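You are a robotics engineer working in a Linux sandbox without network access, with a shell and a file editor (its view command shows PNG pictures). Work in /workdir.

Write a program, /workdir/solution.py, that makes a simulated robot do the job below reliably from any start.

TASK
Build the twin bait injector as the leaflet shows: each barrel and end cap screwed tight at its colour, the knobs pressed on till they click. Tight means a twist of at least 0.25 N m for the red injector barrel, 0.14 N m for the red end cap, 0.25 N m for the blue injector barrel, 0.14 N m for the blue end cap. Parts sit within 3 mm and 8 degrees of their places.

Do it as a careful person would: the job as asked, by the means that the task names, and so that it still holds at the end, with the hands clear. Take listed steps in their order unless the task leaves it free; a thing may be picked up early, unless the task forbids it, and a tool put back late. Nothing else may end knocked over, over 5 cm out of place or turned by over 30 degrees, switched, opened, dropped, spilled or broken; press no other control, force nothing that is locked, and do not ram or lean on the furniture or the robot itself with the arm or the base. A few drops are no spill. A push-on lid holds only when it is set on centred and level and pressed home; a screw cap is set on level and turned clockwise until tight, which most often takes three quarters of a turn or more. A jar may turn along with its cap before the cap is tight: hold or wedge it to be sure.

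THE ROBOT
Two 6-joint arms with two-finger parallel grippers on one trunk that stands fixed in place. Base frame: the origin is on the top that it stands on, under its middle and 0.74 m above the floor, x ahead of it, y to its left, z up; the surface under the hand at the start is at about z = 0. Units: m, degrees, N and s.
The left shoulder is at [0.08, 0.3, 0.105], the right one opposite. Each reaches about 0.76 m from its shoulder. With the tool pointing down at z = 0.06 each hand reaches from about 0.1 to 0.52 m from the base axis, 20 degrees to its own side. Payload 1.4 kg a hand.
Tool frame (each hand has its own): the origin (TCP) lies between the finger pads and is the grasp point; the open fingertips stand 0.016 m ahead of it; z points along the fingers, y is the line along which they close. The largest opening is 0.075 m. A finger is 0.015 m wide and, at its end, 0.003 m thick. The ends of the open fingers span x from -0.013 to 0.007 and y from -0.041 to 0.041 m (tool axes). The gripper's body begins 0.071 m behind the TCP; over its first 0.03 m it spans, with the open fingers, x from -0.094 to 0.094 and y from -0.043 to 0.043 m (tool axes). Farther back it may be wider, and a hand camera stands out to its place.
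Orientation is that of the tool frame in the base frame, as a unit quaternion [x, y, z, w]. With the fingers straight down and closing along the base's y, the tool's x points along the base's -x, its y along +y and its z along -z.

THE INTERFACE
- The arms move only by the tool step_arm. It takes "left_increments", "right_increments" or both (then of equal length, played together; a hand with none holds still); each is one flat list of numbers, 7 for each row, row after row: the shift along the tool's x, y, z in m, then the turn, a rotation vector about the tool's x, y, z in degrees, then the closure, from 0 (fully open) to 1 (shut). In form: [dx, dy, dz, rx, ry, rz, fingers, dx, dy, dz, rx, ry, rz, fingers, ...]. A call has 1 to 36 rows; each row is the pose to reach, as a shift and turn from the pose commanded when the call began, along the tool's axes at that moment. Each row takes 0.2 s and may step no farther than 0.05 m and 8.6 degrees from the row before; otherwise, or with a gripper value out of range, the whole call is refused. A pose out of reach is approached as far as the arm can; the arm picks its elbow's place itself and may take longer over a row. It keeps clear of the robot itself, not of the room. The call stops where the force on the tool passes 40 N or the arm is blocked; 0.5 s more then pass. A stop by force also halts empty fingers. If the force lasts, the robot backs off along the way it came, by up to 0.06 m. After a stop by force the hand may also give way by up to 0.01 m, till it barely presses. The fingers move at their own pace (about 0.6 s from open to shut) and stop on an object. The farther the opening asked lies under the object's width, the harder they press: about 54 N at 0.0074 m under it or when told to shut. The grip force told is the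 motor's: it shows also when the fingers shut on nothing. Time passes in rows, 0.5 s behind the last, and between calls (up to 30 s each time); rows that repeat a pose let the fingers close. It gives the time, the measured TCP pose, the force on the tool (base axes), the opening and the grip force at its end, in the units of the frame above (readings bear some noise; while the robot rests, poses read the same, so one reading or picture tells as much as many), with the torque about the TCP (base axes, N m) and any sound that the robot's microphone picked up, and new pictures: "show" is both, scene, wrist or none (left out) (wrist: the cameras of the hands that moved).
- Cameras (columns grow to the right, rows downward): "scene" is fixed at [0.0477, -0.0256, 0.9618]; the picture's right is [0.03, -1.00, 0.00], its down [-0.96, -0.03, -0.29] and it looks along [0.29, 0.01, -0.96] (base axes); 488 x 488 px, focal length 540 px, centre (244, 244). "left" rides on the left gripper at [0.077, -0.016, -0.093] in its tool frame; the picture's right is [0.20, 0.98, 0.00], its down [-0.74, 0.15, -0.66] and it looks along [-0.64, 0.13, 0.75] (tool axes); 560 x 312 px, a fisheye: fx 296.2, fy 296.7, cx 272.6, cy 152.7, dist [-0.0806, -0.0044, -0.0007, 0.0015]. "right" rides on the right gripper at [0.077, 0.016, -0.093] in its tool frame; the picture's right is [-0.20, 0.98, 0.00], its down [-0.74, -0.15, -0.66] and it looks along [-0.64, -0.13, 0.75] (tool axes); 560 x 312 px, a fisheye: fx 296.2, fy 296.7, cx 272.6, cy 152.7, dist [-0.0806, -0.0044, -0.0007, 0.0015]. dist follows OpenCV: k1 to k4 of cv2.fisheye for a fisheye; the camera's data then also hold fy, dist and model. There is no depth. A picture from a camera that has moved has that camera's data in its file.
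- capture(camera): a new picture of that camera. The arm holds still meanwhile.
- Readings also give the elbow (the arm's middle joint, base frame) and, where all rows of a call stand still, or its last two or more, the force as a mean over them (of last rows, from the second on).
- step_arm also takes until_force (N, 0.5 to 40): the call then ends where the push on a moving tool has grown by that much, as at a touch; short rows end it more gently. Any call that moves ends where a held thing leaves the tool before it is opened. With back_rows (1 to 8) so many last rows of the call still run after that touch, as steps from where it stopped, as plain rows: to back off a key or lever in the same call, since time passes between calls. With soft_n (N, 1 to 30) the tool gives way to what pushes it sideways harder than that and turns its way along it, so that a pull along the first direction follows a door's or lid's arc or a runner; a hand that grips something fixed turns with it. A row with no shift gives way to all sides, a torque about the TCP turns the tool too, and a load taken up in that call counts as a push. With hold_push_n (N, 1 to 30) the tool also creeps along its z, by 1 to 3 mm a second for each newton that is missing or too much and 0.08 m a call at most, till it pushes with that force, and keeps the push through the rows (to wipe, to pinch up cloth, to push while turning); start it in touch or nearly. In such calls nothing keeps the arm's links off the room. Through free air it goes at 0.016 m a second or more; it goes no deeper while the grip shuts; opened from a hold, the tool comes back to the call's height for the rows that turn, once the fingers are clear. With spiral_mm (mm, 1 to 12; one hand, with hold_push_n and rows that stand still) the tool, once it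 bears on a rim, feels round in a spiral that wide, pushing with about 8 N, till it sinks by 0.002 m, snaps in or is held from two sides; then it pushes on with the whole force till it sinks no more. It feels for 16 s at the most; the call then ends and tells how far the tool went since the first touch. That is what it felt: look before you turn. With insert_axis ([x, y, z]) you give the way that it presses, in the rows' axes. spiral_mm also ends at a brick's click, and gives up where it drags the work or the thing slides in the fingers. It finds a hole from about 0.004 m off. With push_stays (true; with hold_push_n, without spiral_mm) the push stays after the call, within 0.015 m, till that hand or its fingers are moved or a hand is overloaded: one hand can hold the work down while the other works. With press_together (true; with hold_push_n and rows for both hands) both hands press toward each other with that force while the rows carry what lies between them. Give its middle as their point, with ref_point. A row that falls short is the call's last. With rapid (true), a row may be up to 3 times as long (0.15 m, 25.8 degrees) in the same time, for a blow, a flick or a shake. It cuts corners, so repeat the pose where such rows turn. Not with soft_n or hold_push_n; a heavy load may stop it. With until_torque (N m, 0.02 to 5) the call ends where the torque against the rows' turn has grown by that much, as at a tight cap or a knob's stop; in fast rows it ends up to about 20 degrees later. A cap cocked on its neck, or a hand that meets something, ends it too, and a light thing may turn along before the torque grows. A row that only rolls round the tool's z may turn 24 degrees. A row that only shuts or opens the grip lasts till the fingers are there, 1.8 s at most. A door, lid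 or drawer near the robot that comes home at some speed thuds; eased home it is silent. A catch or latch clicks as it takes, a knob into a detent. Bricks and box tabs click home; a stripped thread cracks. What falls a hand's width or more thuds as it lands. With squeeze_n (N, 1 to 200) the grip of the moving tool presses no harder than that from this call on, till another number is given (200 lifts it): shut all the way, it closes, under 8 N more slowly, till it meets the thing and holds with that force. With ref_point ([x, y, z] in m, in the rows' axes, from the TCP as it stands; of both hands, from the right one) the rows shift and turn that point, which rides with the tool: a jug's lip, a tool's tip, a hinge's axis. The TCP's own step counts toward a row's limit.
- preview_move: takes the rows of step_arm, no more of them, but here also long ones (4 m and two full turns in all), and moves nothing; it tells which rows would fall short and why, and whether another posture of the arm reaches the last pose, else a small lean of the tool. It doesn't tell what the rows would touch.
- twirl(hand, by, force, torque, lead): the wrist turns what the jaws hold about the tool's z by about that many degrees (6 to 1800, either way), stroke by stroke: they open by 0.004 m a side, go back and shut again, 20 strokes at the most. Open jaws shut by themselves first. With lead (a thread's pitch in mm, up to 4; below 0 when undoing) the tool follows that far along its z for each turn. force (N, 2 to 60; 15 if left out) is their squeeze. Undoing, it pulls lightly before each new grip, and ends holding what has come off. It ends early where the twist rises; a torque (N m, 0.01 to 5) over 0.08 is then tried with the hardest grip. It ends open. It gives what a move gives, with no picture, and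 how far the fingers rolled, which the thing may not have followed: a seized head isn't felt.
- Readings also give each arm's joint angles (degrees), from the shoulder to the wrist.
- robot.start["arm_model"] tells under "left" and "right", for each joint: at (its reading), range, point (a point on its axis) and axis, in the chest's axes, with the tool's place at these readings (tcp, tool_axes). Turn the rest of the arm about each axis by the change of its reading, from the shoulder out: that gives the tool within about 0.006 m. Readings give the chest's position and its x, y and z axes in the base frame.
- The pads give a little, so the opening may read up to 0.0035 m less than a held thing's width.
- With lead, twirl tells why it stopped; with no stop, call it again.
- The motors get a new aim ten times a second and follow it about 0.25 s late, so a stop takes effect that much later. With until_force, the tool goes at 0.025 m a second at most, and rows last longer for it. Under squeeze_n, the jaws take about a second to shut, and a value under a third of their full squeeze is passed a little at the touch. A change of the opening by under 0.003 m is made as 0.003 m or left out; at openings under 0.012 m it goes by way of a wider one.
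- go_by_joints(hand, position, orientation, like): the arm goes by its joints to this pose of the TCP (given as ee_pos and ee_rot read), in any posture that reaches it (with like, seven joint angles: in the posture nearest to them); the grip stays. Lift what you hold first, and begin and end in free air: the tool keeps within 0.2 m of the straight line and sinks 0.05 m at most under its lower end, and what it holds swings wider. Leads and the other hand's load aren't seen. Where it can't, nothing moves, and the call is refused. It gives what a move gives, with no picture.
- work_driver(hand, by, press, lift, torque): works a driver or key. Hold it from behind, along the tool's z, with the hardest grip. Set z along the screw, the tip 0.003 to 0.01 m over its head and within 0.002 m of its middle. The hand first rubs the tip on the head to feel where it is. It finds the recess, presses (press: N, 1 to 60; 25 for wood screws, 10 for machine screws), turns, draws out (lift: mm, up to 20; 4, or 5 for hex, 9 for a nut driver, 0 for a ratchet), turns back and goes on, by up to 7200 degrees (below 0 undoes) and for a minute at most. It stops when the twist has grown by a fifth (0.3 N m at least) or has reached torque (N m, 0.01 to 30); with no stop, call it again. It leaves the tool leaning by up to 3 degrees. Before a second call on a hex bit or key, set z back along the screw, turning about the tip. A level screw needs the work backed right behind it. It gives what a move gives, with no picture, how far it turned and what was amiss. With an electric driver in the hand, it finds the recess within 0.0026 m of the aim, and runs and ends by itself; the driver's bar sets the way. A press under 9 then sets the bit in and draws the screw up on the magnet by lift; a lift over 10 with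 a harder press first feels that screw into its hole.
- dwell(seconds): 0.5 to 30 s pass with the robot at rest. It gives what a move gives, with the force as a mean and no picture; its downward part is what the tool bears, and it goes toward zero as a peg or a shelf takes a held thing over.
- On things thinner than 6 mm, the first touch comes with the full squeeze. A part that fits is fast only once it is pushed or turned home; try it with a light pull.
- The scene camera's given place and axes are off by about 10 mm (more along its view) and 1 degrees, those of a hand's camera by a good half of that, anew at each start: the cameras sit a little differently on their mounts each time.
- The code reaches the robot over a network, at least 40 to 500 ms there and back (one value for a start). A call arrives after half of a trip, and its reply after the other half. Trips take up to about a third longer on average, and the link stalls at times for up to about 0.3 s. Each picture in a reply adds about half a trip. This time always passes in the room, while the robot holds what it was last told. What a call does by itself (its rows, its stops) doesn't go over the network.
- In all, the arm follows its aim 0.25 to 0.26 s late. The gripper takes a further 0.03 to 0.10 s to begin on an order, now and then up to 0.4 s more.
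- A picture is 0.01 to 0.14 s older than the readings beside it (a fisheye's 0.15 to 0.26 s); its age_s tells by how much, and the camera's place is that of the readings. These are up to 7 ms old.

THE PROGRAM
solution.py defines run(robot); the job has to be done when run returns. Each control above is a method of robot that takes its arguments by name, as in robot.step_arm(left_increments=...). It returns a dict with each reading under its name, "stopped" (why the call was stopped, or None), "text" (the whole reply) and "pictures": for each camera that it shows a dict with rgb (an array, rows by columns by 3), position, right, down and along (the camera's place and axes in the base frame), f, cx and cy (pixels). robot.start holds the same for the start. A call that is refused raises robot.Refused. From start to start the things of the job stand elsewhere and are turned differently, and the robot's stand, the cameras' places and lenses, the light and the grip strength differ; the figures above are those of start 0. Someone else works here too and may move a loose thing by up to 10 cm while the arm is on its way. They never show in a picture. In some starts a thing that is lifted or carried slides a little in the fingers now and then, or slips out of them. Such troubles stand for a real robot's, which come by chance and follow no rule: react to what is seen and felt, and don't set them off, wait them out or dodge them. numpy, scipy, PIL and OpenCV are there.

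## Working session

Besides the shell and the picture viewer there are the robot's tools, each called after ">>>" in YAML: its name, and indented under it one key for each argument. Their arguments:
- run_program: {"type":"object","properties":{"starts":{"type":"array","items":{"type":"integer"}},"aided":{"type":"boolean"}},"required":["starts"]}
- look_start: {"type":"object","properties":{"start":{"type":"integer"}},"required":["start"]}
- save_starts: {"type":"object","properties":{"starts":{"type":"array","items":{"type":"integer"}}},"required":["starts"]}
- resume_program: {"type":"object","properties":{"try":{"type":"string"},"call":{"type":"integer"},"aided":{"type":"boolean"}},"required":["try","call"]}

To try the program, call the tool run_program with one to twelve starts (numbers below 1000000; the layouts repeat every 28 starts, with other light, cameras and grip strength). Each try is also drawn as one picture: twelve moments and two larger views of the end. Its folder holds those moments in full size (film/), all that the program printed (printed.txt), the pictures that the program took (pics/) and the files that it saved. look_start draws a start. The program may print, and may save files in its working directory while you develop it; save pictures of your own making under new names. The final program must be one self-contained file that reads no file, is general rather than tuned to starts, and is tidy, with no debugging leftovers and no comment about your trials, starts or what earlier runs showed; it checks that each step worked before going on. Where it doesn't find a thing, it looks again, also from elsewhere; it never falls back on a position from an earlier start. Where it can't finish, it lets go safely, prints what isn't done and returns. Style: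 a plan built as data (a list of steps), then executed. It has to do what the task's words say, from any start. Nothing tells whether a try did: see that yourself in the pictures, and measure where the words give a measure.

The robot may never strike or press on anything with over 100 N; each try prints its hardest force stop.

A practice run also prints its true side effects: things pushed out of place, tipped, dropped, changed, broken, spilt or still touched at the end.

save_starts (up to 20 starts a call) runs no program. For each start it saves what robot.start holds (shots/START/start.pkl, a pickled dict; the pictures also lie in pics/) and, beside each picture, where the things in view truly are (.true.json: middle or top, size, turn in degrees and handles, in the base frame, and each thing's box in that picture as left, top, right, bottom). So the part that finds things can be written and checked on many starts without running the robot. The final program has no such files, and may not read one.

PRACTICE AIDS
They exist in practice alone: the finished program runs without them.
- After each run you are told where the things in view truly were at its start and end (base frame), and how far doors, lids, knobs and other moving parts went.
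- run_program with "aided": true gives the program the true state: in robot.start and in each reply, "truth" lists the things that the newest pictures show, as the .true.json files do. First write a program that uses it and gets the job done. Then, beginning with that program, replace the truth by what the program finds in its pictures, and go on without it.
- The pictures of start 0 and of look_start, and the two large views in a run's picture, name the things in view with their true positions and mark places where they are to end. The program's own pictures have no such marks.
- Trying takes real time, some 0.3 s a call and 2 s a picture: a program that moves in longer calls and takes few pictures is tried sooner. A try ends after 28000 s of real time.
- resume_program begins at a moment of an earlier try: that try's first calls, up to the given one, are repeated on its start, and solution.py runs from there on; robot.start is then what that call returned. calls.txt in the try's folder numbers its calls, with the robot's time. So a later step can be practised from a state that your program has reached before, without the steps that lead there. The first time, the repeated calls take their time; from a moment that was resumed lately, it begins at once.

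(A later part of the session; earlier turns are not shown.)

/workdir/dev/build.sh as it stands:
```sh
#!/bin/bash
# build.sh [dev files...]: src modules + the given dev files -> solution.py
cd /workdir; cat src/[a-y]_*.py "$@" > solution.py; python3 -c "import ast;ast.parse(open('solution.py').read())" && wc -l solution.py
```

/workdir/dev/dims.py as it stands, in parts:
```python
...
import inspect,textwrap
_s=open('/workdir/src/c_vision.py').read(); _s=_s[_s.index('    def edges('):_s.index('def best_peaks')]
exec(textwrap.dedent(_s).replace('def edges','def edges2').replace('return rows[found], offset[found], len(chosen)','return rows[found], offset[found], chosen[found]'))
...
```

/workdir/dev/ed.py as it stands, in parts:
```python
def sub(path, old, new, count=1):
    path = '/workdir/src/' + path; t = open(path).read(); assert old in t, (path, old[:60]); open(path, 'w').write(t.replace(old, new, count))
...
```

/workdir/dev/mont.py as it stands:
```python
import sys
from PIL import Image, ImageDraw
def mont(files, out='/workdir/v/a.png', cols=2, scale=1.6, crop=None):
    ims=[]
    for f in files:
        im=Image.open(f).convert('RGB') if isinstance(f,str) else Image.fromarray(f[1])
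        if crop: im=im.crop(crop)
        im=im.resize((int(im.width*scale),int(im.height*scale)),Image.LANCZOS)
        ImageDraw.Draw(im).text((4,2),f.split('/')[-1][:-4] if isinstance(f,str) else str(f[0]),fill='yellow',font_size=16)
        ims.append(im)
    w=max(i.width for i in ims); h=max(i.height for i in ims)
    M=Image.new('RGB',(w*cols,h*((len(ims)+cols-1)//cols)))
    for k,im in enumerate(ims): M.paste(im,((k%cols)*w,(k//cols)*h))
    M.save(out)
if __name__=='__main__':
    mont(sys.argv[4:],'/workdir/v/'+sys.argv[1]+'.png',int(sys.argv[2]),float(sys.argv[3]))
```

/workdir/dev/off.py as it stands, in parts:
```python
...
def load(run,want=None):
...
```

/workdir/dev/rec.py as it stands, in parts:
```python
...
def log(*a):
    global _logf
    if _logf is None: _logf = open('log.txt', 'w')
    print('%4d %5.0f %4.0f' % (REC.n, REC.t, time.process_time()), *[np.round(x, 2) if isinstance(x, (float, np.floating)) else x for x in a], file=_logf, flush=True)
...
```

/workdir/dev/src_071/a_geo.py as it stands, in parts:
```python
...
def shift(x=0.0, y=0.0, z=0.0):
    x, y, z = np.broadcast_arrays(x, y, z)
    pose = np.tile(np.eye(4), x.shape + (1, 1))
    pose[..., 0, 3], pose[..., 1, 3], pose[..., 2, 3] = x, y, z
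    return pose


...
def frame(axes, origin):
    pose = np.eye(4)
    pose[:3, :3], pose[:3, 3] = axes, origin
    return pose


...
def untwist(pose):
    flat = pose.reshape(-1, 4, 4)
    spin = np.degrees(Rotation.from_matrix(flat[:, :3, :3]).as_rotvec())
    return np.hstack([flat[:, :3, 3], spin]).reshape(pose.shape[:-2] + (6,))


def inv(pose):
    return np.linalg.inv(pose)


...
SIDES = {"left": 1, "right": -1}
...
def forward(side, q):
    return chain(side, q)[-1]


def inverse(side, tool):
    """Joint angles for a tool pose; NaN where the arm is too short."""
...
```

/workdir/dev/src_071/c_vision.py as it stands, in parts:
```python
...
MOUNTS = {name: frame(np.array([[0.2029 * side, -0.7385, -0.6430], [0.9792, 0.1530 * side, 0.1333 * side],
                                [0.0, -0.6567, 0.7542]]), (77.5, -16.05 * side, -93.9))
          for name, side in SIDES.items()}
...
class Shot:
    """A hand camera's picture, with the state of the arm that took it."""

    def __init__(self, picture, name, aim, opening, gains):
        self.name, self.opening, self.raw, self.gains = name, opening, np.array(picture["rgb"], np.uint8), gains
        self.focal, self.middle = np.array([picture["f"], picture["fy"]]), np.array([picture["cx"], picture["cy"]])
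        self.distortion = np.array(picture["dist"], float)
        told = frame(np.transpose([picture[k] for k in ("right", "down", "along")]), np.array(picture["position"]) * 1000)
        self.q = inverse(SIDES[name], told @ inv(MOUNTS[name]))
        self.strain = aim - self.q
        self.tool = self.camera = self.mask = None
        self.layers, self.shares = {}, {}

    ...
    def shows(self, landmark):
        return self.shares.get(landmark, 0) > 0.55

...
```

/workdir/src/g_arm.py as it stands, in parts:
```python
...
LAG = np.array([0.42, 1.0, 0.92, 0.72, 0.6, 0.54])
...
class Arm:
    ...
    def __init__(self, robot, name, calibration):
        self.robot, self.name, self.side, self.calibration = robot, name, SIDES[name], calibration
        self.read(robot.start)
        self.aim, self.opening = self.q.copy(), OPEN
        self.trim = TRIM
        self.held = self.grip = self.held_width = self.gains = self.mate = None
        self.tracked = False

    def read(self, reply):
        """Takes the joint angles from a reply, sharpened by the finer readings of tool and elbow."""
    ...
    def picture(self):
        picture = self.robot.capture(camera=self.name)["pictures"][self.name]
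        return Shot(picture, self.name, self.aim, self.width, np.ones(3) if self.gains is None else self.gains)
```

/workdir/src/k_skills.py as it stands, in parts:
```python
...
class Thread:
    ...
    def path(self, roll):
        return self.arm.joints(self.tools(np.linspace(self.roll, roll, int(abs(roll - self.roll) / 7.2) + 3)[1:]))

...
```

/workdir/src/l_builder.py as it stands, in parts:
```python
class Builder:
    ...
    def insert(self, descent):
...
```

>>> save_starts:
  starts: [138,106,125,105,115]

```text
shots/138: start.pkl, pics/000_scene.true.json, pics/000_right.true.json, pics/000_left.true.json
shots/106: start.pkl, pics/000_scene.true.json, pics/000_right.true.json, pics/000_left.true.json
shots/125: start.pkl, pics/000_scene.true.json, pics/000_right.true.json, pics/000_left.true.json
shots/105: start.pkl, pics/000_scene.true.json, pics/000_right.true.json, pics/000_left.true.json
shots/115: start.pkl, pics/000_scene.true.json, pics/000_right.true.json, pics/000_left.true.json
```

```bash
cd /workdir; cat > /tmp/q.py <<'E'
exec(open('/workdir/dev/off.py').read())
for d in sorted(glob.glob('/workdir/shots/*/start.pkl'),key=lambda f:int(f.split('/')[-2]))[-9:]:
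    s=pickle.load(open(d,'rb')); o=[]
    for n in SIDES:
        p=s['pictures'][n]; told=frame(np.transpose([p[k] for k in ("right","down","along")]),np.array(p['position'])*1000)
        tool=frame(Rotation.from_quat(s[n+'_ee_rot']).as_matrix(),np.array(s[n+'_ee_pos'])*1000)
        o.append(str(untwist(inv(MOUNTS[n])@inv(tool)@told)))
    print(d.split('/')[-2],*o)
E
python3 /tmp/q.py
```

```text
23 [-0.01 -0.25  0.29  0.04 -0.04  0.05] [ 0.55 -0.05  0.27  0.12 -0.16 -0.  ]
24 [-0.02 -0.06 -0.32 -0.01 -0.06 -0.02] [ 0.33 -0.79 -0.48  0.03 -0.08 -0.  ]
25 [ 0.02 -0.01  0.12 -0.01 -0.11 -0.05] [-0.39 -0.31 -0.47 -0.03 -0.04 -0.09]
26 [ 0.15  0.26 -0.05  0.1  -0.02  0.09] [-0.08  0.74  0.24  0.07 -0.03  0.01]
105 [ 0.18 -0.08  0.19 -0.05 -0.04  0.03] [-0.45  0.21  0.16  0.02  0.07 -0.01]
106 [ 0.09 -0.09 -0.01  0.03 -0.   -0.1 ] [ 0.07  0.43  0.36  0.1  -0.02  0.01]
115 [ 0.07 -0.06  0.15 -0.11 -0.01  0.08] [ 0.44  0.03 -0.12 -0.03  0.12  0.01]
125 [-0.09 -0.09 -0.18 -0.03  0.04  0.07] [-0.35 -0.28 -0.49  0.08  0.03  0.06]
138 [-0.05 -0.08  5.79  0.01 -0.08 -0.09] [ 0.19 -0.03  0.11  0.04 -0.06 -0.13]
```

>>> save_starts:
  starts: [1000,1001,1002,1003,1004,1005,1006,1008,1009,1010,1011,1012,1013,1014,1015,1016,1017,1018,1019,1020]

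```text
shots/1000: start.pkl, pics/000_scene.true.json, pics/000_right.true.json, pics/000_left.true.json
shots/1001: start.pkl, pics/000_scene.true.json, pics/000_right.true.json, pics/000_left.true.json
shots/1002: start.pkl, pics/000_scene.true.json, pics/000_right.true.json, pics/000_left.true.json
shots/1003: start.pkl, pics/000_scene.true.json, pics/000_right.true.json, pics/000_left.true.json
shots/1004: start.pkl, pics/000_scene.true.json, pics/000_right.true.json, pics/000_left.true.json
shots/1005: start.pkl, pics/000_scene.true.json, pics/000_right.true.json, pics/000_left.true.json
shots/1006: start.pkl, pics/000_scene.true.json, pics/000_right.true.json, pics/000_left.true.json
shots/1008: start.pkl, pics/000_scene.true.json, pics/000_right.true.json, pics/000_left.true.json
shots/1009: start.pkl, pics/000_scene.true.json, pics/000_right.true.json, pics/000_left.true.json
shots/1010: start.pkl, pics/000_scene.true.json, pics/000_right.true.json, pics/000_left.true.json
shots/1011: start.pkl, pics/000_scene.true.json, pics/000_right.true.json, pics/000_left.true.json
shots/1012: start.pkl, pics/000_scene.true.json, pics/000_right.true.json, pics/000_left.true.json
shots/1013: start.pkl, pics/000_scene.true.json, pics/000_right.true.json, pics/000_left.true.json
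shots/1014: start.pkl, pics/000_scene.true.json, pics/000_right.true.json, pics/000_left.true.json
shots/1015: start.pkl, pics/000_scene.true.json, pics/000_right.true.json, pics/000_left.true.json
shots/1016: start.pkl, pics/000_scene.true.json, pics/000_right.true.json, pics/000_left.true.json
shots/1017: start.pkl, pics/000_scene.true.json, pics/000_right.true.json, pics/000_left.true.json
shots/1018: start.pkl, pics/000_scene.true.json, pics/000_right.true.json, pics/000_left.true.json
shots/1019: start.pkl, pics/000_scene.true.json, pics/000_right.true.json, pics/000_left.true.json
shots/1020: start.pkl, pics/000_scene.true.json, pics/000_right.true.json, pics/000_left.true.json
```

```bash
cd /workdir; cat > /tmp/q.py <<'E'
exec(open('/workdir/dev/off.py').read())
A=[]
for d in sorted(glob.glob('/workdir/shots/*/start.pkl'),key=lambda f:int(f.split('/')[-2])):
    s=pickle.load(open(d,'rb')); o=[]
    for n in SIDES:
        p=s['pictures'][n]; told=frame(np.transpose([p[k] for k in ("right","down","along")]),np.array(p['position'])*1000)
        tool=frame(Rotation.from_quat(s[n+'_ee_rot']).as_matrix(),np.array(s[n+'_ee_pos'])*1000)
        e=untwist(inv(MOUNTS[n])@inv(tool)@told); A.append(e)
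        if np.abs(e[:3]).max()>1 or np.abs(e[3:]).max()>.25 or p['f']!=296.2 or p['rgb'].shape!=(312,560,3): print(d.split('/')[-2],n,e,p['f'],p['cx'],p['cy'],p['rgb'].shape)
A=np.array(A); print(len(A),np.median(A,0),np.percentile(np.abs(A),90,0)); print({k:v for k,v in p.items() if k!='rgb'}); print([k for k in s])
for run in sorted(glob.glob('/workdir/runs/06[4-7]*')+glob.glob('/workdir/runs/071*')):
    try: D=pickle.load(open(run+'/shots.pkl','rb'))
    except Exception: continue
    o=[]
    for n in SIDES:
        X=np.array([d['strain'] for d in D['shots'] if d['name']==n]); o.append(np.round(np.percentile(np.abs(X)/LAG,90,0).max(),1) if len(X) else 0)
    print(run.split('_')[-1][5:],*o,end=' | ')
E
python3 /tmp/q.py; cat runs/071_start138/pics/$(ls runs/071_start138/pics | grep json | sed -n 5p)
```

```text
7 left [-0.06 -1.29 -0.01 -0.04  0.07 -0.05] 296.2 272.6 152.7 (312, 560, 3)
138 left [-0.05 -0.08  5.79  0.01 -0.08 -0.09] 296.2 272.6 152.7 (312, 560, 3)
1005 right [-0.27  1.14  0.44  0.13 -0.08 -0.05] 296.2 272.6 152.7 (312, 560, 3)
1017 right [-0.03  1.06  0.38 -0.01  0.04  0.12] 296.2 272.6 152.7 (312, 560, 3)
104 [ 0.05  0.05 -0.    0.02 -0.01  0.01] [0.54 0.52 0.47 0.12 0.11 0.11]
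{'position': array([ 0.32, -0.28,  0.22]), 'right': array([0.19, 0.98, 0.01]), 'down': array([ 0.75, -0.15,  0.65]), 'along': array([ 0.64, -0.12, -0.76]), 'f': 296.2, 'cx': 272.6, 'cy': 152.7, 'fy': 296.7, 'dist': array([-0.08, -0.  , -0.  ,  0.  ]), 'model': 'fisheye', 'age_s': 0.233}
['stopped', 'text', 'time', 'left_ee_pos', 'left_ee_rot', 'left_force', 'left_ft_torque', 'left_gripper_width', 'left_grasp_force', 'left_joint angles', 'left_elbow', 'right_ee_pos', 'right_ee_rot', 'right_force', 'right_ft_torque', 'right_gripper_width', 'right_grasp_force', 'right_joint angles', 'right_elbow', 'chest position', 'chest axes', 'pictures', 'arm_model']
56 1.7 3.1 | 58 1.6 1.9 | 59 1.7 1.6 | 61 1.6 1.9 | 64 2.0 1.9 | 65 1.7 1.6 | 69 1.9 1.5 | 72 1.5 1.7 | 75 1.7 1.7 | 81 2.0 1.7 | 82 1.9 2.0 | 82 1.9 1.6 | 64 1.9 1.8 | 101 2.1 1.7 | 102 1.6 1.7 | 104 1.9 1.6 | 85 2.0 1.8 | 88 1.8 1.8 | 90 1.6 1.7 | 91 1.9 1.7 | 94 1.5 1.6 | 95 1.6 1.8 | 96 2.0 1.6 | 98 1.6 2.2 | 99 2.0 1.7 | 105 2.0 1.9 | 106 1.9 1.8 | 107 1.9 1.8 | 108 1.6 2.2 | 114 1.7 1.9 | 115 1.7 1.5 | 117 1.6 2.0 | 120 1.8 1.7 | 125 2.0 1.8 | 128 1.7 1.8 | 137 1.6 1.7 | 138 2.7 1.9 | {"position": [0.293, -0.3675, 0.2613], "right": [0.4918, 0.8633, 0.1127], "down": [0.1675, -0.2209, 0.9608], "along": [0.8544, -0.4537, -0.2533], "f": 296.2, "cx": 272.6, "cy": 152.7, "fy": 296.7, "dist": [-0.0806, -0.0044, -0.0007, 0.0015], "model": "fisheye", "age_s": 0.247}
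```

```bash
cd /workdir; python3 - <<'E'
import sys; sys.path.insert(0,'/workdir/dev')
from ed import *
sub('c_vision.py','''    def __init__(self, picture, name, aim, opening, gains):''','''    def __init__(self, picture, name, q, aim, opening, gains):''')
sub('c_vision.py','''        told = frame(np.transpose([picture[k] for k in ("right", "down", "along")]), np.array(picture["position"]) * 1000)
        self.q = inverse(SIDES[name], told @ inv(MOUNTS[name]))
        self.strain = aim - self.q
''','''        self.q, self.strain = q, aim - q
''')
sub('g_arm.py','''        picture = self.robot.capture(camera=self.name)["pictures"][self.name]
        return Shot(picture, self.name, self.aim, self.width, np.ones(3) if self.gains is None else self.gains)''','''        """A shot, with the joint readings that follow from the place told for the camera.

        That place may lie ahead of the camera's usual one, which the first picture shows.
        """
        picture = self.robot.capture(camera=self.name)["pictures"][self.name]
        told = frame(np.transpose([picture[axis] for axis in ("right", "down", "along")]), np.array(picture["position"]) * 1000)
        if self.told_mount is None:
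            ahead = (inv(forward(self.side, self.q) @ MOUNTS[self.name]) @ told)[2, 3]
            log("  ahead", self.name, ahead)
            self.told_mount = MOUNTS[self.name] @ shift(z=ahead if abs(ahead) > 0.6 else 0)
        q = inverse(self.side, told @ inv(self.told_mount))
        return Shot(picture, self.name, q, self.aim, self.width, np.ones(3) if self.gains is None else self.gains)''')
sub('g_arm.py','self.gains = self.mate = None','self.gains = self.told_mount = self.mate = None')
E
grep -n "Shot(" src/*.py dev/rec.py; awk '$1>=478 && $1<=497' runs/071_start108/log.txt | cut -c1-150 | sed 's/  */ /g'; awk '$1>=1060 && $1<=1099' runs/071_start138/log.txt | grep -v "look\|settle" | cut -c1-150 | sed 's/  */ /g' | tail -8
```

```text
src/g_arm.py:291:        return Shot(picture, self.name, q, self.aim, self.width, np.ones(3) if self.gains is None else self.gains)
 478 1282 74 look {'block': 0.81, 'right board': 1.0} [208.12 24.43 -90.18]
 478 1282 75 inspect rod at blue 2 0.72 0.36 [ 348.86 -214.25 13.06] 0.16 -151.72
 478 1282 75 plan rod at blue right 0.52 True [208.02 -9.82 57.2 ] [ 22.68 0. 82.3 -0. -160. -0. ]
 480 1289 75 look {} [208.12 24.43 -90.18]
 480 1289 75 take rod at blue 0.58 [ 0. -0. -0.] [ 0.14 -0.49 -0.44]
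 482 1296 75 settle [0.63 1.27 0.42] [ 0.11 -0.19 -0.28 -0.05 -0.13 0.04]
 483 1299 76 settle [ 1.12 -0.76 0.63] [ 0.22 -0.19 -0.28 -0.05 -0.21 0.04]
 484 1303 76 settle [-0.12 -0.17 0.56] [ 0.22 -0.16 -0.25 -0.09 -0.21 0.04]
 485 1305 76 gripped 10.9 22.8 11.8 [ 0.04 0. -0.56 0. 0.03 0. ]
 487 1308 76 look {} [208.12 24.43 -90.18]
 487 1308 76 held 0.7 [-0.22 0.25 0.65 0.07 -0.21 0.02]
 490 1314 76 look {} [208.12 24.43 -90.18]
 492 1320 76 look {'block': 0.55} [208.12 24.43 -90.18]
 492 1320 76 (askew) {'block': np.float64(0.5476190476190477)}
 492 1320 76 guides [0.72] [array([ 0.69, -1.63, -0.37])] 0
 492 1320 76 held 0.81 [ 1.15 1.49 0.57 0.49 -0.18 -0.01]
 494 1326 76 settle [-0.96 0.32 0.13] [ 0.17 -0.12 -0.28 -0.13 -0.16 0.06]
 495 1326 76 look {} [208.12 24.43 -90.18]
 496 1326 76 look {'block': 0.62} [207.97 24.39 -90.22]
 496 1326 76 (askew) {'block': np.float64(0.6190476190476191)}
 496 1326 76 guides [0.39] [] 0
 496 1326 76 TROUBLE fit rod at blue Failure('the block is not where it was') 
1089 2395 178 dipped 65.5 -6.56 [-0.98 1.44 0.27 0.29 1.12 -0.83]
1090 2401 178 lowered 1.62 [ 0.8 0.75 -0.39 -0.08 0.03 -0.15]
1094 2407 178 (askew) {'block': np.float64(0.6666666666666666)}
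1094 2407 178 guides [0.39] [] 0
1097 2412 180 guides [0.38] [] 0
1097 2412 180 guides [0.44] [array([ 1.21, -0.66, 0.27])] 0.74
1097 2412 181 check rod at blue 0.57 [ 4.89 -0.39 0.1 -1.41 -1.57 0.04] ('T', [213, -13, 112], 0)
1098 2417 182 TROUBLE fit rod at blue Failure('the rod at blue does not sit in its place') 
```

```bash
cd /workdir; dev/build.sh dev/rec.py; python3 -m pyflakes solution.py 2>/dev/null | head; cat dev/sm.sh
```

```text
2810 solution.py
#!/bin/bash
# sm.sh RUNS...: one summary per run
for r in "$@"; do for d in /workdir/runs/$r*; do f=$d/log.txt; echo "== $(basename $d) steps $(grep -c CHECKPOINT $f) last: $(tail -1 $f | cut -c1-60) dips $(grep -c dipped $f) plans $(grep -c ' plan ' $f) checks $(grep -c ' check ' $f)"; grep -A${CTX:-0} "TROUBLE" $f | grep -v '^--' | cut -c1-200; grep "heard" $f | grep -v snap | awk '{printf "%s:%s ",$1,$5} END {if (NR) print ""}'; done; done
```

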